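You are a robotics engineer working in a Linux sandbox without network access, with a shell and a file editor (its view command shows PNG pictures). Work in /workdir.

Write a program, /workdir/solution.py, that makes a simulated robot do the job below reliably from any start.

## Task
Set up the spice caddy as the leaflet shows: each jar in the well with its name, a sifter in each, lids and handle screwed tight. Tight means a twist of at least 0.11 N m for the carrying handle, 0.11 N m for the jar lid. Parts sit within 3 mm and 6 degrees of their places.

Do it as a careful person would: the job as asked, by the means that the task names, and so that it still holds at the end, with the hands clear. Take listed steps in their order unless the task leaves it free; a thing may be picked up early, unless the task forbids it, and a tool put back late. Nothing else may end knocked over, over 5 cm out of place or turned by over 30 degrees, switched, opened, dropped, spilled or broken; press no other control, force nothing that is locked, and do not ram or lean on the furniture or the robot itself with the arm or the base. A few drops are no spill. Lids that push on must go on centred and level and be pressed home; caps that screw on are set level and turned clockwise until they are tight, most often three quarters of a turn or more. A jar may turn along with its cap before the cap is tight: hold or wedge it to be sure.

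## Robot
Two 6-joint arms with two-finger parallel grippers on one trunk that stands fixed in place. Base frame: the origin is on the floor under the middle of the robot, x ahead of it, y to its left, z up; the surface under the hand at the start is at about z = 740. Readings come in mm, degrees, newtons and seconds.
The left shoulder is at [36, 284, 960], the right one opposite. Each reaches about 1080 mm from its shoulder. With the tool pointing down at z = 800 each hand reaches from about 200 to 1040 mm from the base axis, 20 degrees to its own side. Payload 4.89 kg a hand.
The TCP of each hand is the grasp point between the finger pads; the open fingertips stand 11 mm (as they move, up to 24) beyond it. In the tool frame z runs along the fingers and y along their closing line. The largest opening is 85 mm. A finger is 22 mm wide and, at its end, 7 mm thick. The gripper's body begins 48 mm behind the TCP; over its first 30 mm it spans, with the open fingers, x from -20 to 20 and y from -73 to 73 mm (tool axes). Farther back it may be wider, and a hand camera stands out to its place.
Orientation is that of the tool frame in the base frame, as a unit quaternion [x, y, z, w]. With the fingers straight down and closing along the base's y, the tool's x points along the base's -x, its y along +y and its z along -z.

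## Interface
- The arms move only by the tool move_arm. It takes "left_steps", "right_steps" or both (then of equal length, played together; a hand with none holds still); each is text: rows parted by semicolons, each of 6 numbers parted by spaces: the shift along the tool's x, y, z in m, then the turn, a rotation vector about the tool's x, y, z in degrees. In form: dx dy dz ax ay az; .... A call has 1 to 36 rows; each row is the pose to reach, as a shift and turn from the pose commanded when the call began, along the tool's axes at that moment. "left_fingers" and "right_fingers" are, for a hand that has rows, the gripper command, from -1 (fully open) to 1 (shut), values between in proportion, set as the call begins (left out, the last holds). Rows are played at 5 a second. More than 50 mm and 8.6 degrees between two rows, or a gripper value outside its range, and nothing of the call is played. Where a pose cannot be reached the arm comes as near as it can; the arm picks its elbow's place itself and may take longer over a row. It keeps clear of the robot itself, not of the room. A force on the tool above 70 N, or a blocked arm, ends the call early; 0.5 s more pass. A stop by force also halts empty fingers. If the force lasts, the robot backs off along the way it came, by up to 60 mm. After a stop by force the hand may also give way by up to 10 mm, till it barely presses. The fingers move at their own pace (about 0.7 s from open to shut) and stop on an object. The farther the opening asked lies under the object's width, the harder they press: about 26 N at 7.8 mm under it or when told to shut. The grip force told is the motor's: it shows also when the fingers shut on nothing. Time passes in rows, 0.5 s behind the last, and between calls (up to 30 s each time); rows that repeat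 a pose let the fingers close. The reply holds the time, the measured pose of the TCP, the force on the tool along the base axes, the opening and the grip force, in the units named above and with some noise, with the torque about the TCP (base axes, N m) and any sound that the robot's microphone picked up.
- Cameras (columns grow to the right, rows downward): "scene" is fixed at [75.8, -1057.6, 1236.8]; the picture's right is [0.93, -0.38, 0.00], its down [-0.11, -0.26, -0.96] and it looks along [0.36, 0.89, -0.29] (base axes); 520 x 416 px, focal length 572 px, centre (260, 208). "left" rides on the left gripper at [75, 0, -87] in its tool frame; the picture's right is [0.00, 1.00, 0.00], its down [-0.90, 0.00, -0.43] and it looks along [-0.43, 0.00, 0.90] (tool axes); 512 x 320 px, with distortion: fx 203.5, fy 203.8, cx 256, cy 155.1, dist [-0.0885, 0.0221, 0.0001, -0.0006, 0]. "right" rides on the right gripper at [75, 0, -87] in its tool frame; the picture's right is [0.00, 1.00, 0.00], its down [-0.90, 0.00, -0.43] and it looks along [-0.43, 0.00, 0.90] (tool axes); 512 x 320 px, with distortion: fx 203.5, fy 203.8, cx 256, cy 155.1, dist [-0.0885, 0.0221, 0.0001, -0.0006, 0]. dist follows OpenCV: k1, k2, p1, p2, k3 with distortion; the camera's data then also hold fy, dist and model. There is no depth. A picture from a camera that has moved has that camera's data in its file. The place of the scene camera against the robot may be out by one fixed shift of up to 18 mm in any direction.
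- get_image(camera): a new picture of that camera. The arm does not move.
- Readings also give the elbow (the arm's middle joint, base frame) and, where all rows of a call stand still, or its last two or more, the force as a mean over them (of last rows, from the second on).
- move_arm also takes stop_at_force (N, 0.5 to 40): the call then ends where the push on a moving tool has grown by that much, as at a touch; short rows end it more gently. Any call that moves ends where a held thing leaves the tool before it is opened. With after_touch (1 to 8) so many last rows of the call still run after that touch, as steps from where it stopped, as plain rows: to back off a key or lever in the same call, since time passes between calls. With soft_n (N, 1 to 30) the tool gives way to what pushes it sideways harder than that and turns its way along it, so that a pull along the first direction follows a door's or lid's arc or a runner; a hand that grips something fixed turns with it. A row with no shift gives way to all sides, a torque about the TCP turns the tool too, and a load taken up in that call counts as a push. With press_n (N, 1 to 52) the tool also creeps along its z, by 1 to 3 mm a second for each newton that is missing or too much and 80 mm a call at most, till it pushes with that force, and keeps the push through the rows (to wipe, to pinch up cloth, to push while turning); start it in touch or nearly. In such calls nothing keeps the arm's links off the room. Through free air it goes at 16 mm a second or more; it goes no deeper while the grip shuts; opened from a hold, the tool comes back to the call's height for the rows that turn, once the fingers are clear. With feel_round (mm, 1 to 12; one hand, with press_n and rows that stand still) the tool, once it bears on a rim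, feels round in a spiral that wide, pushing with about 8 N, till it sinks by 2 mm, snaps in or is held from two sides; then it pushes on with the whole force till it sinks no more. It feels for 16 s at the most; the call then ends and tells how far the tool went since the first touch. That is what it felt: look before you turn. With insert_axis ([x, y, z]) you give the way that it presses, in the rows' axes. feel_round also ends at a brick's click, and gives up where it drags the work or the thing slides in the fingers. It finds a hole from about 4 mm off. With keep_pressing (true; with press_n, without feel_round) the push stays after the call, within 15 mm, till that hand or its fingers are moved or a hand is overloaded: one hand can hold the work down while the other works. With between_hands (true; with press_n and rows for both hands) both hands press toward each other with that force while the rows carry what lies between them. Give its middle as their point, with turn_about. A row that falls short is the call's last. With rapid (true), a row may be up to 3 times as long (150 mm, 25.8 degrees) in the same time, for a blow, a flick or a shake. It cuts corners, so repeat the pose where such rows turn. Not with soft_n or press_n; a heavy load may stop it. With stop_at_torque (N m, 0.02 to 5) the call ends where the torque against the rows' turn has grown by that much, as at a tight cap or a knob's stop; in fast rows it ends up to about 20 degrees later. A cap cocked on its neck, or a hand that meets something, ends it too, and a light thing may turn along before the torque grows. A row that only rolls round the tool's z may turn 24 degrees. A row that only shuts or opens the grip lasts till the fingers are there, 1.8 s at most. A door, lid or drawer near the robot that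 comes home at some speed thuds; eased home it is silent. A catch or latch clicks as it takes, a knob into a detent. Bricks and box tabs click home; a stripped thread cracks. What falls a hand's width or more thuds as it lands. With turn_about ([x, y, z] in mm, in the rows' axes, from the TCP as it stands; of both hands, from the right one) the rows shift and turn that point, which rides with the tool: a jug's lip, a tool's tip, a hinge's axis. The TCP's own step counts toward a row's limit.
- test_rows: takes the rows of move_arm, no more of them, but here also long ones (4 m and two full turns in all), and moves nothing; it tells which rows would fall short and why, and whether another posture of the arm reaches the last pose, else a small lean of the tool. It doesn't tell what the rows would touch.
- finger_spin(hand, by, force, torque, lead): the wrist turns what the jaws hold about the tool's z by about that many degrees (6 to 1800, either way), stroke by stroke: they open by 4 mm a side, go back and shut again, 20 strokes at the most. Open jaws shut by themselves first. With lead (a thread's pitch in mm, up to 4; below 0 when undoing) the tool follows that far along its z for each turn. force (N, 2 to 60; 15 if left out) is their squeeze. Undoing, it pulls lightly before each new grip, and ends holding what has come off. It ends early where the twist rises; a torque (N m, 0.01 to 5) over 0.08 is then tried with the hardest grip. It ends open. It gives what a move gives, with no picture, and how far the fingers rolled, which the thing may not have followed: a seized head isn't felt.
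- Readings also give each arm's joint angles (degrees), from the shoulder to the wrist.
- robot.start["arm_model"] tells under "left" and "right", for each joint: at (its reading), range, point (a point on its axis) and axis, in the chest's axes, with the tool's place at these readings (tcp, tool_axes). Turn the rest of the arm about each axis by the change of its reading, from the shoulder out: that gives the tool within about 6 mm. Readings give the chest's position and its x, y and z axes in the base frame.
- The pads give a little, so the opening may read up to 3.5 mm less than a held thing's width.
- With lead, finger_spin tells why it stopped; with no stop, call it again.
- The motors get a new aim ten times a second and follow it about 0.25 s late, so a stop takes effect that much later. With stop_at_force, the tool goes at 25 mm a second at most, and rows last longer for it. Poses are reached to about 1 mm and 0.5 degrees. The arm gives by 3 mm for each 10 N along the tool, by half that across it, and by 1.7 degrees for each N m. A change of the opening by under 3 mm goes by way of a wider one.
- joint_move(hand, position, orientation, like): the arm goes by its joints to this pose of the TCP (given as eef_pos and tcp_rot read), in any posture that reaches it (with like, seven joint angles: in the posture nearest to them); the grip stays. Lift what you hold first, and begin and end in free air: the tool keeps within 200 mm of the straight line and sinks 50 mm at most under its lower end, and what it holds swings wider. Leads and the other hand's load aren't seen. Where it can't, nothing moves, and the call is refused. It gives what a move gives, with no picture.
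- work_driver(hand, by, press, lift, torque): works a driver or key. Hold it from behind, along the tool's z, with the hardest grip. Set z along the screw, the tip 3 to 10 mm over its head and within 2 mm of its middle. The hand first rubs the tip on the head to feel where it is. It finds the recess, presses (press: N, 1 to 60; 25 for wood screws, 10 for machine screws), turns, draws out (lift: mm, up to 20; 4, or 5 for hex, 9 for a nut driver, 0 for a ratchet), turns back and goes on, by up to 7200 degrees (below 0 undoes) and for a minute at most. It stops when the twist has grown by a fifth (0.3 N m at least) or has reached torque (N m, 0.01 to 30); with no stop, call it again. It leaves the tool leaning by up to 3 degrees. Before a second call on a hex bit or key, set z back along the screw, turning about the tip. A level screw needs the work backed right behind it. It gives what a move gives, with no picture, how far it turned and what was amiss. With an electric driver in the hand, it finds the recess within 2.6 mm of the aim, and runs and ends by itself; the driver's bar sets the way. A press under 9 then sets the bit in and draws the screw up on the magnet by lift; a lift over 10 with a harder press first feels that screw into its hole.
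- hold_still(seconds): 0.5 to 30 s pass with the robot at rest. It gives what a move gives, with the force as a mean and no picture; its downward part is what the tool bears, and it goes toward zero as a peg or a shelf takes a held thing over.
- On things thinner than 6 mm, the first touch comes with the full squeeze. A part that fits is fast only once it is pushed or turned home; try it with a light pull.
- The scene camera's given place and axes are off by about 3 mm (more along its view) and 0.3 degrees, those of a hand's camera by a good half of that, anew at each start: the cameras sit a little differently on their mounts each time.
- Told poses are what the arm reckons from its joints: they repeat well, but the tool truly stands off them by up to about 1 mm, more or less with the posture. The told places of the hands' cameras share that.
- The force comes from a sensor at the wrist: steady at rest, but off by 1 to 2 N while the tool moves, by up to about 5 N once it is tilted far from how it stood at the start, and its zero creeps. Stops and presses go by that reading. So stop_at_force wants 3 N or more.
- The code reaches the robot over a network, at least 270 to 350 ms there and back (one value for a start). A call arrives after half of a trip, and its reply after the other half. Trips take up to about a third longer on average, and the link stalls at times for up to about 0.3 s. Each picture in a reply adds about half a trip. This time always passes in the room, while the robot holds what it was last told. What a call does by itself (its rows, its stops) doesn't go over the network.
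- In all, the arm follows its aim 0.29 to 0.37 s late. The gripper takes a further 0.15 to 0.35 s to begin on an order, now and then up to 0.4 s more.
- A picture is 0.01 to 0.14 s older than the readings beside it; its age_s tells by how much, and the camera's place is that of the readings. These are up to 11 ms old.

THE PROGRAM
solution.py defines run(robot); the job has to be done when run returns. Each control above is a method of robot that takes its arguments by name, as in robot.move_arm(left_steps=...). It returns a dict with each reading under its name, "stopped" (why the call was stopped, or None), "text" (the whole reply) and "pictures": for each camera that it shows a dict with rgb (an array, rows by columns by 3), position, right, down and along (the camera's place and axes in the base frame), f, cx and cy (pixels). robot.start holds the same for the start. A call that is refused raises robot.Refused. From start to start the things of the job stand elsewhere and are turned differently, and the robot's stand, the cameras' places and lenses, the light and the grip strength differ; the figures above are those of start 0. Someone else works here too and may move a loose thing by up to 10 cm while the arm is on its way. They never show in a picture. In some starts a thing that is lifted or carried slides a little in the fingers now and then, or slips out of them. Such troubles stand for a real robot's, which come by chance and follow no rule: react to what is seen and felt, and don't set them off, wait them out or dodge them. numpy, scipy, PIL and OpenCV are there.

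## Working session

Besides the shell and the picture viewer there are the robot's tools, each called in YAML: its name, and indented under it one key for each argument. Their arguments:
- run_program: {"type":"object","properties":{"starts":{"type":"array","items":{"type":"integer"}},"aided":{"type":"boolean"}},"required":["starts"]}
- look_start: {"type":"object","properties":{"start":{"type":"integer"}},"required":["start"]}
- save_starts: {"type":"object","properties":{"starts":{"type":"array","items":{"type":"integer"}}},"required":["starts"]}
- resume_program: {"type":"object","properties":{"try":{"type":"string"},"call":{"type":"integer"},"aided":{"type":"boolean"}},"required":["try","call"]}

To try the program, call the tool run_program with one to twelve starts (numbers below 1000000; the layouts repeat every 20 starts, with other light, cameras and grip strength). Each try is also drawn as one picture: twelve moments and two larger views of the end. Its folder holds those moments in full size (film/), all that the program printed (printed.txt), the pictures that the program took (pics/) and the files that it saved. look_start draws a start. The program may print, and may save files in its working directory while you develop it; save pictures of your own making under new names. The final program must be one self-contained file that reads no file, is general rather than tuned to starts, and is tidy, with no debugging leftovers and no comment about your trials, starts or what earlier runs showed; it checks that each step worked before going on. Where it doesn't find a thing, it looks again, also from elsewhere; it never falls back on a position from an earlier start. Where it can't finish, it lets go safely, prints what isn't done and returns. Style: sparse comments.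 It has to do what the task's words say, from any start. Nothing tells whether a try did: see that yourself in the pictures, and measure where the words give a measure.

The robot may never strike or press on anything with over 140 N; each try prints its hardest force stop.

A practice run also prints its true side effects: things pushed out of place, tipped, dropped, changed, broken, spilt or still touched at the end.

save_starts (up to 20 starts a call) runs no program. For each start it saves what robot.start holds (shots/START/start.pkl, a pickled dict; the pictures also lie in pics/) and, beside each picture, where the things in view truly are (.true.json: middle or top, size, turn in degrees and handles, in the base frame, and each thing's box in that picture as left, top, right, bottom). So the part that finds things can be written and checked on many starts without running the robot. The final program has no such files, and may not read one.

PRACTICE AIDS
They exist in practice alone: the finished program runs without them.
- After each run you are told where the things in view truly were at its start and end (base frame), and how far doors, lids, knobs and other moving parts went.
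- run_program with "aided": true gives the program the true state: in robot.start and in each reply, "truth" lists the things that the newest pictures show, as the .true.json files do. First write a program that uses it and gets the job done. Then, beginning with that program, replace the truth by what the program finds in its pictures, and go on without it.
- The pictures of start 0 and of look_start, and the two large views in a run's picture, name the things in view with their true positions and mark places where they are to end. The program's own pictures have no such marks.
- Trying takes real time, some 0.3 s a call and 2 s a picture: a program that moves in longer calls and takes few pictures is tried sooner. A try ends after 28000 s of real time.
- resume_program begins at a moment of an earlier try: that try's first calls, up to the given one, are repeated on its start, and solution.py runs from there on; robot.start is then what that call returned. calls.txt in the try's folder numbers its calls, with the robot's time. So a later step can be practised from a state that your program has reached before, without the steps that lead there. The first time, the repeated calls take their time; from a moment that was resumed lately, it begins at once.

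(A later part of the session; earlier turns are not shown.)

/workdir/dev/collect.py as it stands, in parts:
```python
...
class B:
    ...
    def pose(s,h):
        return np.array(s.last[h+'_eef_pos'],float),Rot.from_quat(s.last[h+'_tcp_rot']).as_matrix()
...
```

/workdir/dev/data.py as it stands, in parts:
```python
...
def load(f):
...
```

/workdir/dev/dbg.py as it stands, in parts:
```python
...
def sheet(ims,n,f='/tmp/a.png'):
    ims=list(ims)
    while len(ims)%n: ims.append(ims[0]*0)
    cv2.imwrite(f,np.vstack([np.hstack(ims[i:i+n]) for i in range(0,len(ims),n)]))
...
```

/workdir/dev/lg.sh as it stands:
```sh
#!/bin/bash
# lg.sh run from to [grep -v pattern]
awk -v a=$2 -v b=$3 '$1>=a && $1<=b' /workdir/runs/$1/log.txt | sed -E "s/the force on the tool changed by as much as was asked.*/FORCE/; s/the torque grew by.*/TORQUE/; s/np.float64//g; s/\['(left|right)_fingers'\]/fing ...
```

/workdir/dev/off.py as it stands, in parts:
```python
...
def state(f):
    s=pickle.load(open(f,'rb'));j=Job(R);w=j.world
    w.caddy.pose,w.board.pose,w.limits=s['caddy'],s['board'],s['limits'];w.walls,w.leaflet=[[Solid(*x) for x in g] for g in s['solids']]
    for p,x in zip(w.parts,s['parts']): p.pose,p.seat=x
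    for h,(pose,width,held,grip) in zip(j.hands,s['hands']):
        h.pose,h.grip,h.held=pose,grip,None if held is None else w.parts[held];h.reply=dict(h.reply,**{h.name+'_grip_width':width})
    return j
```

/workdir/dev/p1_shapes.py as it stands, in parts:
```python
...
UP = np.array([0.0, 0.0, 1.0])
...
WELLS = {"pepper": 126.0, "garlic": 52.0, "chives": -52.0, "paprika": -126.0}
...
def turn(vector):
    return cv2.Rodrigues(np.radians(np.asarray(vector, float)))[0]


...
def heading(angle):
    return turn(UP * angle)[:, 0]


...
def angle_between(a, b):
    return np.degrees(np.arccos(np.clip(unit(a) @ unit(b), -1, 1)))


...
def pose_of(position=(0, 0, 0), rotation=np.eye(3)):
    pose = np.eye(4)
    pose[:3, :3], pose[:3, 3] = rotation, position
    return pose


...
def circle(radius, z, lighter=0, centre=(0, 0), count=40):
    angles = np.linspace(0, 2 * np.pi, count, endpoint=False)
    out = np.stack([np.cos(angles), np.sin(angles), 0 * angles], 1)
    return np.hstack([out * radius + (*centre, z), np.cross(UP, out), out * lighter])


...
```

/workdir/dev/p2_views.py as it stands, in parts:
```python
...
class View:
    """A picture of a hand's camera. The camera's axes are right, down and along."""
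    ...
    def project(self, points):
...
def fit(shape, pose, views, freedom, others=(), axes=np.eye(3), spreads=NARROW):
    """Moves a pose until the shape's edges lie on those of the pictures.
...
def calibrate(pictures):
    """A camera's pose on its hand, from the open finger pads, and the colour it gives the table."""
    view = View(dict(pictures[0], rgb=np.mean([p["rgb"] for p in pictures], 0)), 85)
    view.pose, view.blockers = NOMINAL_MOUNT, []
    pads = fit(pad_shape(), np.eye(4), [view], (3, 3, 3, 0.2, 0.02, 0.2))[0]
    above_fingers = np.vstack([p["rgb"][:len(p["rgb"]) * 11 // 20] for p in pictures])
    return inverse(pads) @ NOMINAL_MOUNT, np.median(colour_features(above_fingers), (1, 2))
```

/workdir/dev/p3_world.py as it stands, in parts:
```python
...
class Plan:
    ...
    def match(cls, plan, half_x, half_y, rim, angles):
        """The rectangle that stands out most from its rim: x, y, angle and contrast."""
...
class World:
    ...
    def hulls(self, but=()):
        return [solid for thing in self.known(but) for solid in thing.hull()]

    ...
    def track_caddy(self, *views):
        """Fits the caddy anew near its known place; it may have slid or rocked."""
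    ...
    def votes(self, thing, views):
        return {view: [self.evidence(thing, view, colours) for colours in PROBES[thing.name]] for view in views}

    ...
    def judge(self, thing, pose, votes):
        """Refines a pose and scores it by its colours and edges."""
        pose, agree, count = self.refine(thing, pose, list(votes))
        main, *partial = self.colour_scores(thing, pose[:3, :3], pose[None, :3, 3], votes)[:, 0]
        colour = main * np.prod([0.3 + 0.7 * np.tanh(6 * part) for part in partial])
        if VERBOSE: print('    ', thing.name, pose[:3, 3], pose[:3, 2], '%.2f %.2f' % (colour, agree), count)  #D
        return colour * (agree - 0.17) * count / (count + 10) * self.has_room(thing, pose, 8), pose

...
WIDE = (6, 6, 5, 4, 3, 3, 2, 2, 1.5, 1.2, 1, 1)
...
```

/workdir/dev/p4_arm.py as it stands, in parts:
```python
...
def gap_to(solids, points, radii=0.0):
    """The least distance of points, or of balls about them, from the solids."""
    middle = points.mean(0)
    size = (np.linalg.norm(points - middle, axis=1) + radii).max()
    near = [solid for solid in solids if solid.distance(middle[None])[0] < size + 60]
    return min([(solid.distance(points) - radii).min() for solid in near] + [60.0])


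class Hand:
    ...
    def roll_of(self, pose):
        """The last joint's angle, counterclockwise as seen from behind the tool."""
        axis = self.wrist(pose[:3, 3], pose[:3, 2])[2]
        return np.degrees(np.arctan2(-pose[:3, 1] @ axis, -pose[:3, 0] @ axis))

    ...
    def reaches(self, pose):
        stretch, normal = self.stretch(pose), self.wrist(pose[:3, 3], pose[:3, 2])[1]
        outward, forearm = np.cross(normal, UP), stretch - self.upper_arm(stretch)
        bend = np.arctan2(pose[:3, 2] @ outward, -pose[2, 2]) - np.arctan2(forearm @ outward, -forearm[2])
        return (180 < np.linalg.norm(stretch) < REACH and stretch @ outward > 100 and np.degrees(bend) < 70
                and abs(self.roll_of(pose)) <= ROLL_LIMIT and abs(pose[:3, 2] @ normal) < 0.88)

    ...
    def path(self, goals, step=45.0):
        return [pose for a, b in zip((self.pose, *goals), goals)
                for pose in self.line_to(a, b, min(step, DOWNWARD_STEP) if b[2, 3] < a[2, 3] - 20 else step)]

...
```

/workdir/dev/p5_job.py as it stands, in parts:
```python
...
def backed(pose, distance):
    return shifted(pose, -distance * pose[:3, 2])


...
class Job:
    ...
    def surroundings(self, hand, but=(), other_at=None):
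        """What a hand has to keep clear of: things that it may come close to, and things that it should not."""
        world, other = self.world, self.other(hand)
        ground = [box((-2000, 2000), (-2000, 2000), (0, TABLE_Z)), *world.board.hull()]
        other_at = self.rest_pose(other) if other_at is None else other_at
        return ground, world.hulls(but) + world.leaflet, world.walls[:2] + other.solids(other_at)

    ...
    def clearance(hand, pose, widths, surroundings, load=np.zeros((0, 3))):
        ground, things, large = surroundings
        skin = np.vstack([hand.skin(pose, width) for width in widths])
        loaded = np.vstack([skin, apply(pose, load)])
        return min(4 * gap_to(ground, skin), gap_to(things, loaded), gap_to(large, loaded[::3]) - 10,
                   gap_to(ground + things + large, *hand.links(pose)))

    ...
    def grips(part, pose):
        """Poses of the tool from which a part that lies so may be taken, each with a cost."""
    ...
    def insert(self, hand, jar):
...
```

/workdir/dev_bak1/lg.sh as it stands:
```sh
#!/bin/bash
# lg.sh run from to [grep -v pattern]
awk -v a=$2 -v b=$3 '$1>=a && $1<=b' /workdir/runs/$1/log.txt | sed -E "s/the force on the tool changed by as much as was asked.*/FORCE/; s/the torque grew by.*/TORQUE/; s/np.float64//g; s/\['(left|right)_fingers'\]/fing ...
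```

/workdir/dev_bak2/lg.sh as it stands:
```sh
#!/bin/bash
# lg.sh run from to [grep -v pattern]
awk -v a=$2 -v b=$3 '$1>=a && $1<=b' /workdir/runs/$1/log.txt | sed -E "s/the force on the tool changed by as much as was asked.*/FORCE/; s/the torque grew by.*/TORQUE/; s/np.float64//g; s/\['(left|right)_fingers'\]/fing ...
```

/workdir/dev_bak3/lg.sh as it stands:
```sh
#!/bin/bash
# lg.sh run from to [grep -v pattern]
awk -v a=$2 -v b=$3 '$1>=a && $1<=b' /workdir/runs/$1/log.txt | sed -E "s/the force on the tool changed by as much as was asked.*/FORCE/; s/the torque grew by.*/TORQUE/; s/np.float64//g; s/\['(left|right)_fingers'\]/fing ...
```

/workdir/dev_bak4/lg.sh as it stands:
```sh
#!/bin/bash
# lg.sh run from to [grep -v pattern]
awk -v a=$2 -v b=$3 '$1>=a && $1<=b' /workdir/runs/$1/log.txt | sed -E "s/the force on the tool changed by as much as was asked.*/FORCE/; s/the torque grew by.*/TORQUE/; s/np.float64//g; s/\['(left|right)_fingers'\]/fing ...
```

```bash
cd /workdir; for r in runs/0*; do if [ -f $r/log.txt ] && grep -q INJECT $r/log.txt; then n=$(grep -c "SETBACK.*slipped" $r/log.txt); i=$(grep -cE "INJECT (drop|handle|sifter|lid|[a-z]+ jar)" $r/log.txt); [ $n -gt $i ] && echo "$r inj natural=$((n-i))"; else n=$(grep -c "slipped" $r/printed.txt); [ $n -gt 0 ] && echo "$r $(grep slipped $r/printed.txt | sed 's/Setback: the//; s/slipped.*//' | tr '\n' ',')"; fi; done; ls runs | cut -c1-3 | uniq -c | tr '\n' ' '; head -5 runs/026_start16/calls.txt; grep -n " 47[0-9]\.\| 46[5-9]\." runs/026_start16/calls.txt | cut -c1-250 | head
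```

```text
runs/015_start0  chives jar , pepper jar ,
runs/016_start6  sifter ,
runs/016_start8  pepper jar ,
runs/020_start10 inj natural=1
runs/020_start8 inj natural=1
runs/022_start43  chives jar , chives jar , pepper jar , sifter , sifter ,
runs/022_start50  chives jar , sifter , lid ,
runs/022_start55  sifter ,
runs/022_start58  garlic jar ,
runs/022_start59  handle , chives jar ,
runs/023_start61  chives jar , pepper jar ,
runs/023_start64  garlic jar ,
runs/023_start65  handle , sifter ,
runs/025_start13 inj natural=1
runs/025_start16 inj natural=2
runs/026_start1 inj natural=1
runs/026_start16 inj natural=1
runs/026_start7 inj natural=2
      1 003       1 004       1 005       1 006       1 007       1 008       1 009       1 010       1 011       4 012      12 013       3 014       3 015      12 016       1 017       1 018      12 019      12 020       1 021      12 022      12 023       2 024       8 025      10 026 1 1.2 s move_arm
2 3.0 s move_arm
3 3.4 s get_image
4 3.9 s get_image
5 6.1 s move_arm
226:226 465.1 s move_arm
227:227 465.4 s get_image
228:228 467.1 s move_arm
229:229 469.0 s move_arm
230:230 470.8 s move_arm
231:231 472.5 s move_arm
232:232 475.9 s move_arm
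233:233 476.3 s test_rows
234:234 479.2 s move_armgrep: runs/003_start3/printed.txt: No such file or directory
bash: [: -gt: unary operator expected
```

```bash
cd /workdir; cat > /tmp/tr.py <<'E'
import sys,pickle,re,numpy as np
r,name=sys.argv[1:3]
sh=pickle.load(open(f'/workdir/runs/{r}/shots.pkl','rb'))
T={int(m[2]):m[1] for l in open(f'/workdir/runs/{r}/log.txt') if (m:=re.match(r'\s*(\d+) pic (\d+)',l))}
seen={}
for i,s in enumerate(sh):
    for t in s['truth'] or []:
        if t['name']==name:
            k=next((k for k in seen if np.linalg.norm(np.subtract(k,t['centre']))<6),tuple(t['centre']))
            seen.setdefault(k,[]).append((i,T[i],t['tilt']))
for k,v in seen.items():
    if k[2]<800: print(k,v[0],v[-1],len(v))
E
python3 /tmp/tr.py 026_start7 "jar lid"; python3 /tmp/tr.py 026_start16 "sifter insert"; dev/lg.sh 026_start7 780 1230 "pic |seated|fing| force |caught|host|track_caddy|turned|torque|hover|rocked|held" 150 | head -90
```

```text
(709.0, -301.0, 759.0) (0, '4', 20) (122, '1186', 20) 123
(601.0, -175.0, 764.0) (0, '4', 0) (95, '879', 0) 96
(766.0, -226.0, 764.0) (0, '4', 0) (90, '830', 0) 91
(639.0, -251.0, 764.0) (0, '4', 0) (100, '926', 0) 101
(178.0, 284.0, 12.0) (92, '862', 180) (423, '2265', 180) 332
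(695.0, 237.0, 759.0) (0, '3', 0) (37, '328', 0) 38
(500.0, 214.0, 759.0) (0, '3', 0) (42, '366', 0) 43
(499.0, 344.0, 754.0) (0, '3', 40) (51, '438', 39) 52
(558.0, 125.0, 759.0) (0, '3', 0) (47, '407', 0) 48
(500.0, 345.0, 799.0) (52, '447', 38) (52, '447', 38) 1
(421.0, 348.0, 782.0) (53, '452', 1) (53, '452', 1) 1
(421.0, 347.0, 747.0) (54, '465', 0) (54, '465', 0) 1
(227.0, 422.0, 7.0) (55, '485', 180) (285, '1506', 180) 231
 786 track sifter [0.3 0.1 0.0] 0.37
 786 TRUE pick sifter [684.0, 242.0, 759.0] err [-0.2 -1.1 0.0] tilt 0.0/0 yaw 0.0/10
 786 side sifter 0.43
 796 plan_place sifter clear 19.2
 806 grip sifter [-1.0 0.0 0.0] [0.0 0.0 -0.0] ['0.89']
 806 plan_place sifter clear 19.1
 812 insert sifter [-0.6 0.0 0.0] short 0.4
 818 STEP set a lid on the garlic jar
 823 plan_pick lid right -62 70.0 tilt 0
 830 track lid [0.2 0.1 -0.0] 0.36
 830 TRUE pick lid [766.0, -225.0, 764.0] err [0.4 -0.9 -0.0] tilt 0.0/0 yaw -0.0/144
 830 side lid 0.16
 838 plan_place lid clear 20.2
 843 grip lid [-1.0 0.0 2.8] [0.0 0.1 0.0] ['0.51', '0.80']
 843 plan_place lid clear 21.3
 843 aim [-0.6 -0.1 -0.0] 0.26
 843 TRUE aim sifter [490.0, 24.0, 857.0] err [-0.2 -0.5 -0.9] tilt 3.4/3 yaw -146.6/79
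 846 INJECT drop lid 34.26699260102562 [-0.2 -1.4]
 851 STEP set a lid on the garlic jar
 867 locate lid 0.12 0.02 False [0.6 -0.6 -0.5 429.0 25.5 758.0]
 867 STEP set a lid on the garlic jar
 874 plan_pick lid right -61 70.0 tilt 0
 879 track lid [-0.4 -0.2 -0.0] 0.32
 879 TRUE pick lid [601.0, -175.0, 764.0] err [0.2 -0.0 -0.0] tilt 0.0/0 yaw 0.1/159
 879 side lid 0.32
 888 plan_place lid clear 20.2
 891 grip lid [-1.3 0.1 2.9] [0.0 -0.5 0.0] ['0.56', '0.84']
 891 plan_place lid clear 20.8
 891 aim [0.5 0.6 0.0] 0.28
 891 TRUE aim sifter [491.0, 24.0, 857.0] err [-0.2 0.2 -0.9] tilt 3.5/3 yaw -146.6/79
 895 INJECT drop lid 23.655299119093677 [-0.1 -0.2]
 900 STEP set a lid on the garlic jar
 915 STEP set a lid on the pepper jar
 920 plan_pick lid right -62 70.0 tilt 0
 926 track lid [0.5 0.1 -0.0] 0.35
 926 TRUE pick lid [639.0, -251.0, 764.0] err [0.5 0.1 -0.0] tilt 0.0/0 yaw 0.0/-174
 926 side lid 0.33
 936 plan_place lid clear 14.5
 941 grip lid [-1.1 0.1 3.2] [-0.0 -0.5 -0.0] ['0.48', '0.81']
 941 plan_place lid clear 15.2
 941 aim [-0.9 0.0 -0.1] 0.25
 941 TRUE aim sifter [427.0, -17.0, 853.0] err [0.3 0.2 -0.4] tilt 3.4/3 yaw -56.8/-176
 941 INJECT slide lid 5
 947 insert lid [-0.6 0.0 0.0] short 12.4
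 952 insert lid [1.0 0.0 0.0] short 18.7
 958 insert lid [-2.0 0.0 0.0] short 19.1
 964 insert lid [2.4 0.0 0.0] short 20.0
 970 insert lid [-3.4 0.0 0.0] short 19.9
 976 insert lid [-0.2 -1.0 0.0] short 12.4
 982 insert lid [-0.4 1.2 0.0] short 19.0
 988 insert lid [-2.2 -1.6 0.0] short 11.9
 993 insert lid [-2.4 1.6 0.0] short 20.0
 999 insert lid [1.6 1.6 0.0] short 20.2
 1005 insert lid [1.6 -1.6 0.0] short 20.2
 1010 insert lid [-4.0 -1.2 0.0] short 17.7
 1014 plan_place lid clear 15.2
 1016 grip lid [0.4 -0.1 4.5] [0.0 2.9 0.0] ['0.45', '0.80']
 1016 plan_place lid clear 15.2
 1016 aim [-0.1 -0.3 -0.0] 0.32
 1016 TRUE aim sifter [429.0, -17.0, 853.0] err [-1.1 0.5 -1.8] tilt 3.7/3 yaw -56.9/-178
 1023 insert lid [-0.6 0.0 0.0] short 0.0
 1027 STEP tighten the lid of the garlic jar
 1027 plan_hold clear 43.2 right turns
 1044 left ['press_n', 'keep_pressing', 'insert_axis'] [647.7 116.4 894.7] F [-0.5 1.7 15.0] Tz 0.070 w 0.0 19.3 
 1054 screw lid right -40 40
 1119 TRUE screwed caddy [540.0, 52.0, 773.0] err [-0.2 0.1 1.2] tilt 1.3/1 yaw -146.9/-147
 1128 screw lid right -165 165
 1168 TRUE screwed caddy [540.0, 52.0, 773.0] err [-0.1 0.0 -1.5] tilt 1.4/1 yaw -146.7/-147
 1176 STEP set a lid on the chives jar
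 1180 plan_pick lid right -55 70.0 tilt 19
 1186 track lid [-0.2 -0.6 -0.4] 0.40
 1186 TRUE pick lid [710.0, -301.0, 759.0] err [-0.6 -0.7 -2.3] tilt 18.6/20 yaw -0.3/79
 1186 side lid 0.07
 1195 plan_place lid clear 13.4
 1200 grip lid [-0.5 -0.1 -0.1] [-0.0 1.4 -0.0] ['0.70', '0.75']
 1200 plan_place lid clear 15.6
 1200 aim [0.2 -0.8 0.0] 0.31
 1200 TRUE aim sifter [576.0, 81.0, 862.0] err [-0.7 -1.1 -0.1] tilt 4.2/3 yaw -146.6/86
 1214 insert lid [-0.6 0.0 0.0] short 7.8
 1221 insert lid [0.2 0.0 0.0] short -4.9
 1225 STEP set a lid on the paprika jar
```

```bash
cd /workdir; cat dev/off.py; ls runs/026_start2/*.pkl runs/026_start13/*.pkl; cat > /tmp/t.py <<'E'
import sys; sys.path.insert(0,"/workdir/dev")
from off import *
job=state('/workdir/runs/026_start2/state224.pkl') if 0 else None
import glob
f=sorted(glob.glob('/workdir/runs/026_start2/state2*.pkl'))[-1]
job=state(f);w=job.world;p=w.handle
print(p.pose.round(2),w.limits)
for hand in job.hands:
    s=job.surroundings(hand,but=[p])
    for goal,cost in job.grips(p,p.pose):
        skin=np.vstack([hand.skin(goal,x) for x in (2*p.radius,2*p.radius+12)])
        print(hand.name,goal[:3,3].round(),goal[:3,2].round(2),'%.0f'%cost,hand.reaches(goal),hand.reaches(backed(goal,45)),'roll %.0f'%hand.roll_of(goal),'%.1f'%job.clearance(hand,goal,(2*p.radius,2*p.radius+12),s),'g %.1f t %.1f'%(gap_to(s[0],skin),gap_to(s[1],skin)))
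E
python3 /tmp/t.py; python3 - <<'E'
import pickle,cv2,numpy as np
a=pickle.load(open('/workdir/runs/026_start2/shots.pkl','rb'));b=pickle.load(open('/workdir/runs/026_start13/shots.pkl','rb'))
import re
def idx(r,t): return [int(m[2]) for l in open(f'/workdir/runs/{r}/log.txt') if (m:=re.match(r'\s*(\d+) pic (\d+)',l)) and t-10<int(m[1])<=t][-3:]
cv2.imwrite('/tmp/a.png',np.vstack([np.hstack([s[i]['rgb'][...,::-1] for i in ii]) for s,ii in ((a,idx('026_start2',77)),(b,idx('026_start13',202)))]))
E
```

```text
import sys; sys.path.insert(0,'/workdir/dev')
from dbg import *
from p5_job import *
class R:
    start=pickle.load(open('/workdir/shots/0/start.pkl','rb'))
    def test_rows(**k): return {'text':''}
def state(f):
    s=pickle.load(open(f,'rb'));j=Job(R);w=j.world
    w.caddy.pose,w.board.pose,w.limits=s['caddy'],s['board'],s['limits'];w.walls,w.leaflet=[[Solid(*x) for x in g] for g in s['solids']]
    for p,x in zip(w.parts,s['parts']): p.pose,p.seat=x
    for h,(pose,width,held,grip) in zip(j.hands,s['hands']):
        h.pose,h.grip,h.held=pose,grip,None if held is None else w.parts[held];h.reply=dict(h.reply,**{h.name+'_grip_width':width})
    return j
runs/026_start13/shots.pkl
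runs/026_start13/state1101.pkl
runs/026_start13/state1317.pkl
runs/026_start13/state1535.pkl
runs/026_start13/state190.pkl
runs/026_start13/state436.pkl
runs/026_start13/state657.pkl
runs/026_start13/state885.pkl
runs/026_start2/shots.pkl
runs/026_start2/state191.pkl
runs/026_start2/state211.pkl
runs/026_start2/state224.pkl
runs/026_start2/state316.pkl
runs/026_start2/state62.pkl
runs/026_start2/state77.pkl
runs/026_start2/state97.pkl
[[  0.31   0.55  -0.77 472.50]
 [ -0.06  -0.80  -0.59 -38.30]
 [ -0.95   0.23  -0.22 771.63]
 [  0.00   0.00   0.00   1.00]] [[ 278.00 -586.00]
 [1078.00  626.00]]
left [419.00 -79.00 774.00] [ 0.56  0.43 -0.71] 13 True True roll -83 -7.2 g 9.6 t -7.2
left [419.00 -79.00 768.00] [ 0.56  0.43 -0.71] 10 True True roll -83 -7.4 g 3.6 t -7.4
left [422.00 -77.00 775.00] [ 0.46  0.35 -0.82] 97 True True roll -88 -8.3 g 9.6 t -8.3
left [422.00 -77.00 769.00] [ 0.46  0.35 -0.82] 94 True True roll -88 -8.4 g 3.6 t -8.4
left [416.00 -82.00 772.00] [ 0.65  0.50 -0.57] 14 True True roll -76 -6.1 g 9.6 t -6.1
left [416.00 -82.00 766.00] [ 0.65  0.50 -0.57] 11 True True roll -76 -6.3 g 3.6 t -6.3
left [426.00 -74.00 773.00] [ 0.00  0.00 -1.00] 109 True True roll -102 -7.5 g 9.6 t -7.5
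left [426.00 -74.00 767.00] [ 0.00  0.00 -1.00] 106 True True roll -102 -7.6 g 3.6 t -7.6
left [428.00 -72.00 775.00] [-0.34 -0.26 -0.91] 119 True True roll -113 -7.2 g 8.5 t -7.2
left [428.00 -72.00 769.00] [-0.34 -0.26 -0.91] 116 True True roll -113 -8.1 g 2.5 t -8.1
left [433.00 -68.00 774.00] [-0.56 -0.43 -0.71] 126 True True roll -127 -16.2 g 8.0 t -16.2
left [433.00 -68.00 768.00] [-0.56 -0.43 -0.71] 123 True True roll -127 -14.1 g 2.0 t -14.1
left [419.00 -79.00 774.00] [ 0.56  0.43 -0.71] 28 True True roll 97 -7.2 g 9.6 t -7.2
left [419.00 -79.00 768.00] [ 0.56  0.43 -0.71] 25 True True roll 97 -7.4 g 3.6 t -7.4
left [422.00 -77.00 775.00] [ 0.46  0.35 -0.82] 108 True True roll 92 -8.3 g 9.6 t -8.3
left [422.00 -77.00 769.00] [ 0.46  0.35 -0.82] 105 True True roll 92 -8.4 g 3.6 t -8.4
left [416.00 -82.00 772.00] [ 0.65  0.50 -0.57] 31 True True roll 104 -15.2 g -3.8 t -6.1
left [416.00 -82.00 766.00] [ 0.65  0.50 -0.57] 28 True True roll 104 -39.2 g -9.8 t -6.3
left [426.00 -74.00 773.00] [ 0.00  0.00 -1.00] 110 True True roll 78 -7.5 g 9.6 t -7.5
left [426.00 -74.00 767.00] [ 0.00  0.00 -1.00] 107 True True roll 78 -7.6 g 3.6 t -7.6
left [428.00 -72.00 775.00] [-0.34 -0.26 -0.91] 110 True True roll 67 -7.2 g 8.5 t -7.2
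left [428.00 -72.00 769.00] [-0.34 -0.26 -0.91] 107 True True roll 67 -8.1 g 2.5 t -8.1
left [433.00 -68.00 774.00] [-0.56 -0.43 -0.71] 111 True True roll 53 -8.6 g 9.6 t -8.6
left [433.00 -68.00 768.00] [-0.56 -0.43 -0.71] 108 True True roll 53 -11.4 g 3.6 t -11.4
right [419.00 -79.00 774.00] [ 0.56  0.43 -0.71] 13 False True roll -169 -7.2 g 9.6 t -7.2
right [419.00 -79.00 768.00] [ 0.56  0.43 -0.71] 10 False True roll -169 -7.4 g 3.6 t -7.4
right [422.00 -77.00 775.00] [ 0.46  0.35 -0.82] 97 False False roll -169 -8.3 g 9.6 t -8.3
right [422.00 -77.00 769.00] [ 0.46  0.35 -0.82] 94 False False roll -169 -8.4 g 3.6 t -8.4
right [416.00 -82.00 772.00] [ 0.65  0.50 -0.57] 14 False False roll -170 -6.1 g 9.6 t -6.1
right [416.00 -82.00 766.00] [ 0.65  0.50 -0.57] 11 False False roll -170 -6.3 g 3.6 t -6.3
right [426.00 -74.00 773.00] [ 0.00  0.00 -1.00] 109 False False roll -171 -7.5 g 9.6 t -7.5
right [426.00 -74.00 767.00] [ 0.00  0.00 -1.00] 106 False False roll -171 -7.6 g 3.6 t -7.6
right [428.00 -72.00 775.00] [-0.34 -0.26 -0.91] 119 False False roll -173 -7.2 g 8.5 t -7.2
right [428.00 -72.00 769.00] [-0.34 -0.26 -0.91] 116 False False roll -173 -8.1 g 2.5 t -8.1
right [433.00 -68.00 774.00] [-0.56 -0.43 -0.71] 126 False False roll -175 -16.2 g 8.0 t -16.2
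right [433.00 -68.00 768.00] [-0.56 -0.43 -0.71] 123 False False roll -175 -14.1 g 2.0 t -14.1
right [419.00 -79.00 774.00] [ 0.56  0.43 -0.71] 28 True True roll 11 -7.2 g 9.6 t -7.2
right [419.00 -79.00 768.00] [ 0.56  0.43 -0.71] 25 True True roll 11 -7.4 g 3.6 t -7.4
right [422.00 -77.00 775.00] [ 0.46  0.35 -0.82] 108 True True roll 11 -8.3 g 9.6 t -8.3
right [422.00 -77.00 769.00] [ 0.46  0.35 -0.82] 105 True True roll 11 -8.4 g 3.6 t -8.4
right [416.00 -82.00 772.00] [ 0.65  0.50 -0.57] 31 False False roll 10 -15.2 g -3.8 t -6.1
right [416.00 -82.00 766.00] [ 0.65  0.50 -0.57] 28 False False roll 10 -39.2 g -9.8 t -6.3
right [426.00 -74.00 773.00] [ 0.00  0.00 -1.00] 110 True True roll 9 -7.5 g 9.6 t -7.5
right [426.00 -74.00 767.00] [ 0.00  0.00 -1.00] 107 True True roll 9 -7.6 g 3.6 t -7.6
right [428.00 -72.00 775.00] [-0.34 -0.26 -0.91] 110 True True roll 7 -7.2 g 8.5 t -7.2
right [428.00 -72.00 769.00] [-0.34 -0.26 -0.91] 107 True True roll 7 -8.1 g 2.5 t -8.1
right [433.00 -68.00 774.00] [-0.56 -0.43 -0.71] 111 True True roll 5 -8.6 g 9.6 t -8.6
right [433.00 -68.00 768.00] [-0.56 -0.43 -0.71] 108 True True roll 5 -11.4 g 3.6 t -11.4
```

View /tmp/a.png

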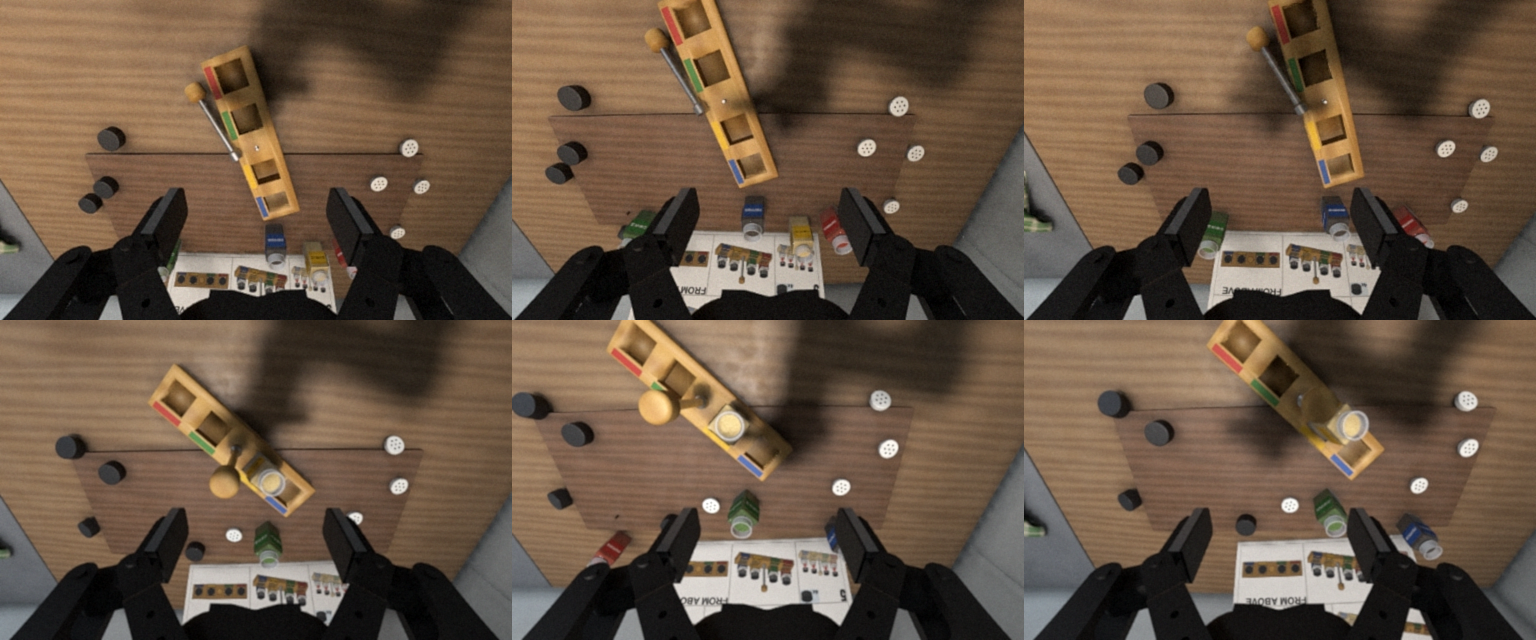

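```bash
cd /workdir; cat dev/dbg.py | head -50; cat > /tmp/t.py <<'E'
import sys; sys.path.insert(0,"/workdir/dev")
from off import *
import re,time,p3_world
r='026_start13'
job=state(f'/workdir/runs/{r}/state436.pkl');w=job.world
sh=pickle.load(open(f'/workdir/runs/{r}/shots.pkl','rb'))
cam={h:calibrate([s for s in sh[:12] if s['hand']==h]) for h in ('left','right')}
def idx(r,t): return [int(m[2]) for l in open(f'/workdir/runs/{r}/log.txt') if (m:=re.match(r'\s*(\d+) pic (\d+)',l)) and t-15<int(m[1])<=t][-3:]
jar=[j for j in w.jars if j.spice=='garlic'][0]
for t in (202,294,309):
    views=[View(sh[i],sh[i]['width'],*cam[sh[i]['hand']]) for i in idx(r,t)]
    w.track_caddy(*views);votes=w.votes(jar,views);others=w.hulls(but=[jar])
    for x in WELLS.values():
        t0=time.time()
        starts=[w.caddy.pose@pose_of((x,0,-12),turn(heading(a)*l))@pose_of(UP*50) for a in range(0,360,90) for l in (8,16,24)]
        res=sorted((fit(jar.shape,s,views,(6,6,6,12,12,12),others,spreads=WIDE) for s in starts),key=second)[-2:]
        p3_world.VERBOSE=x==52
        print(t,x,[(p[:3,3].round().tolist(),round(angle_between(p[:3,2],UP)),round(a,2),c,round(w.judge(jar,p,votes)[0],3)) for p,a,c in res],'%.1f'%(time.time()-t0))
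E
python3 /tmp/t.py
```

```text
import sys; sys.path.insert(0,'/workdir/dev')
from p3_world import *
import p3_world
from data import *
np.set_printoptions(suppress=True,precision=2,linewidth=200)
def mkviews(S):
    M={h:calibrate([p for p in S if p['hand']==h and p['width']>84][:4]) for h in HANDS}
    V=[]
    for p in S:
        v=View(p,p['width'],*M[p['hand']]);v.hand=p['hand'];v.tag=p['tag'];v.p=p;V.append(v)
    return V,M
def crop(view,items,centre,size=50,z=5,gam=.7,txt=''):
    c=view.project(np.asarray(centre,float)).round()
    A=np.array([[z,0,-(c[0]-size)*z],[0,z,-(c[1]-size)*z]],float)
    im=cv2.warpAffine(view.image[...,::-1].copy(),A,(int(2*size*z),int(2*size*z)),flags=cv2.INTER_CUBIC)
    im=(255*(np.clip(im,0,255)/255)**gam).astype(np.uint8)
    for k,(shape,pose) in enumerate(items):
        e=visible_edges(shape,pose,view,[])
        for q in view.project(apply(pose,e[:,:3])):
            q=A@np.r_[q,1]
            cv2.circle(im,(int(q[0]*16),int(q[1]*16)),14,[(255,255,0),(255,0,255),(0,255,0)][k%3],-1,cv2.LINE_AA,4)
    cv2.putText(im,txt,(2,12),0,.42,(0,255,255),1)
    return im
def sheet(ims,n,f='/tmp/a.png'):
    ims=list(ims)
    while len(ims)%n: ims.append(ims[0]*0)
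    cv2.imwrite(f,np.vstack([np.hstack(ims[i:i+n]) for i in range(0,len(ims),n)]))
SH={'spice caddy':caddy_shape(),'carrying handle':HandleShape(),'jar lid':lid_shape(),'sifter insert':sifter_shape(),**{k+' jar':jar_shape(k) for k in WELLS}}
def board_of(n,T):
    b=[t for t in T if 'board' in t['name']]
    return np.array(b[0]['centre'][:2])
def tpose(t,B):
    c=np.array(t['centre'],float);R=turn(UP*t['yaw'])
    if t['name']=='spice caddy': return pose_of(c+[0,0,12],turn([0,-t['tilt'],0])@R)
    if 2<t['tilt']<60:
        d=c[:2]-B;o=np.abs(d)-(140,360);k=o.argmax();out=np.zeros(3);out[k]=np.sign(d[k])
        R=turn(np.cross(UP,out)*t['tilt'])@R
    return pose_of(c,R)

PAL={'wood':(60,70,90),'bamboo':(0,140,255),'pale':(160,230,255),'dark':(120,0,120),'white':(255,255,255),'red':(0,0,255),'green':(0,220,0),'blue':(255,60,0),'yellow':(0,255,255)}
def cmap(v): return sum(v.colours[k][...,None]/255*np.array(c) for k,c in PAL.items()).astype(np.uint8)
def loadrun(r):
    S=pickle.load(open(f'/workdir/runs/{r}/shots.pkl','rb'))
    M={h:calibrate([p for p in S if p['hand']==h][:6]) for h in HANDS}
    V=[]
    for i,p in enumerate(S):
        v=View(p,p['width'],*M[p['hand']]);v.p=p;v.n=i;V.append(v)
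    return V
202 126.0 [([567.0, 183.0, 804.0], 16, np.float64(0.23), 781, np.float64(0.0)), ([569.0, 186.0, 807.0], 28, np.float64(0.24), 791, np.float64(0.0))] 1.8
     garlic jar [512.18 142.53 823.56] [-0.16  0.20  0.97] 0.02 0.50 699
     garlic jar [512.14 142.58 823.53] [-0.16  0.19  0.97] 0.02 0.50 698
202 52.0 [([512.0, 143.0, 824.0], 15, np.float64(0.5), 699, np.float64(0.007)), ([512.0, 143.0, 824.0], 15, np.float64(0.5), 698, np.float64(0.006))] 1.6
202 -52.0 [([453.0, 60.0, 797.0], 11, np.float64(0.24), 683, np.float64(0.0)), ([451.0, 59.0, 796.0], 8, np.float64(0.25), 700, np.float64(0.0))] 1.7
202 -126.0 [([395.0, 3.0, 783.0], 25, np.float64(0.21), 675, np.float64(0.0)), ([388.0, 23.0, 827.0], 27, np.float64(0.21), 470, np.float64(0.0))] 1.4
294 126.0 [([560.0, 198.0, 831.0], 25, np.float64(0.17), 502, np.float64(-0.0)), ([549.0, 186.0, 819.0], 21, np.float64(0.18), 355, np.float64(0.0))] 0.9
     garlic jar [512.42 143.02 822.99] [-0.16  0.19  0.97] 0.01 0.52 409
     garlic jar [512.31 143.08 823.03] [-0.16  0.19  0.97] 0.01 0.52 408
294 52.0 [([512.0, 143.0, 823.0], 15, np.float64(0.52), 408, np.float64(0.003)), ([512.0, 143.0, 823.0], 14, np.float64(0.52), 409, np.float64(0.003))] 1.0
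294 -52.0 [([452.0, 52.0, 789.0], 48, np.float64(0.21), 703, np.float64(0.0)), ([439.0, 56.0, 782.0], 3, np.float64(0.22), 555, np.float64(0.0))] 1.3
294 -126.0 [([396.0, 3.0, 796.0], 14, np.float64(0.23), 770, np.float64(0.0)), ([394.0, 1.0, 795.0], 14, np.float64(0.25), 806, np.float64(0.0))] 1.3
309 126.0 [([566.0, 194.0, 799.0], 15, np.float64(0.24), 771, np.float64(0.0)), ([567.0, 189.0, 799.0], 23, np.float64(0.25), 787, np.float64(0.0))] 1.3
     garlic jar [512.35 142.66 822.89] [-0.16  0.19  0.97] 0.01 0.49 807
     garlic jar [512.36 142.65 822.90] [-0.16  0.19  0.97] 0.01 0.49 807
309 52.0 [([512.0, 143.0, 823.0], 14, np.float64(0.49), 809, np.float64(0.003)), ([512.0, 143.0, 823.0], 15, np.float64(0.49), 809, np.float64(0.003))] 1.4
309 -52.0 [([451.0, 63.0, 813.0], 13, np.float64(0.21), 651, np.float64(0.0)), ([453.0, 60.0, 800.0], 11, np.float64(0.21), 627, np.float64(0.0))] 1.2
309 -126.0 [([402.0, 10.0, 805.0], 20, np.float64(0.22), 510, np.float64(0.0)), ([402.0, 8.0, 800.0], 16, np.float64(0.22), 491, np.float64(0.0))] 0.9
```

```bash
cd /workdir; cat > /tmp/t.py <<'E'
import sys; sys.path.insert(0,"/workdir/dev")
from off import *
import re
def idx(r,t): return [int(m[2]) for l in open(f'/workdir/runs/{r}/log.txt') if (m:=re.match(r'\s*(\d+) pic (\d+)',l)) and t-25<int(m[1])<=t][-3:]
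ims=[]
for r,t,c in (('026_start7',1322,(408,-551,758)),('026_start16',1128,(445,-646,757))):
    sh=pickle.load(open(f'/workdir/runs/{r}/shots.pkl','rb'))
    for i in idx(r,t):
        v=View(sh[i],sh[i]['width']);im=sh[i]['rgb'][...,::-1].copy();cv2.circle(im,tuple(int(x) for x in v.project(np.array(c,float))),16,(0,255,0),1);ims.append(im)
sheet(ims,3)
E
python3 /tmp/t.py; grep -E "locate|track sifter|track lid| search|side " runs/026_start16/log.txt | awk '$1>1000 && $1<1200' | sed -E 's/ +/ /g'; grep -E "locate|track lid| search|side " runs/026_start7/log.txt | awk '$1>1290 && $1<1400' | sed -E 's/ +/ /g'; grep -h "locate" runs/025_start*/log.txt | sed -E 's/ +/ /g' | awk '{for(i=6;i<=12;i++) if($i+0<-480){print $1,$3,$4,$5;break}}'
```

```text
 1003 locate sifter 0.10 -0.00 False [ -0.1 -1.0 0.2 628.1 -142.3 782.1]
 1109 locate sifter 0.12 0.07 [ 0.0 1.0 0.0 451.3 -646.0 757.2] [ 0.4 0.2 0.9 470.7 -745.9 763.7]
 1118 track sifter [-1.9 2.4 0.0] 0.01
 1118 search sifter [ 25.5 -84.9 -0.0] 0.04
 1128 locate sifter 0.11 0.07 [ 0.0 1.0 0.0 442.5 -645.9 757.2] [ 0.4 -0.9 -0.1 483.9 -719.8 761.8]
 1137 track sifter [-0.7 2.2 -0.0] 0.05
 1155 locate sifter 0.14 0.06 [ -0.0 1.0 0.0 441.6 -646.1 757.2] [ 0.3 -1.0 0.0 485.2 -720.9 757.2]
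 1164 track sifter [ 1.5 2.4 -0.0] 0.08
 1303 locate lid 0.12 0.22 False [ -0.0 1.0 0.0 407.8 -550.9 757.8]
 1312 track lid [ 1.6 -0.4 -0.0] 0.00
 1312 search lid [138.8 -72.3 -5.8] 0.01
 1322 locate lid 0.13 0.11 [ -0.0 1.0 0.0 406.4 -551.0 757.8] [ 1.0 -0.0 0.1 395.9 -643.5 757.9]
 1330 track lid [ 2.9 -0.7 0.0] 0.00
 1330 search lid [136.7 -73.9 -5.8] 0.00
 1340 locate lid 0.17 0.08 [ -0.0 1.0 0.0 405.5 -551.1 757.8] [ -0.8 0.3 -0.5 529.1 -629.0 753.9]
 1350 track lid [ 3.7 -0.0 -0.0] -0.00
 1350 search lid [120.9 -63.1 4.2] 0.02
 1360 locate lid 0.18 0.08 [ -0.0 1.0 0.0 405.5 -550.9 757.8] [ 0.6 -0.1 0.8 532.0 -628.9 762.9]
 1370 track lid [ 4.0 -0.2 -0.0] 0.00
 1370 search lid [ 4.0 -0.2 -0.0] 0.00
 1380 locate lid 0.15 0.11 [ -0.0 1.0 0.0 405.4 -551.0 757.8] [ -1.0 0.0 -0.1 393.9 -624.8 770.6]
 1390 track lid [ 4.3 -0.4 -0.0] 0.00
 1390 search lid [ 4.3 -0.4 -0.0] 0.00
1183 sifter 0.45 0.46
1749 lid 0.35 0.34
```

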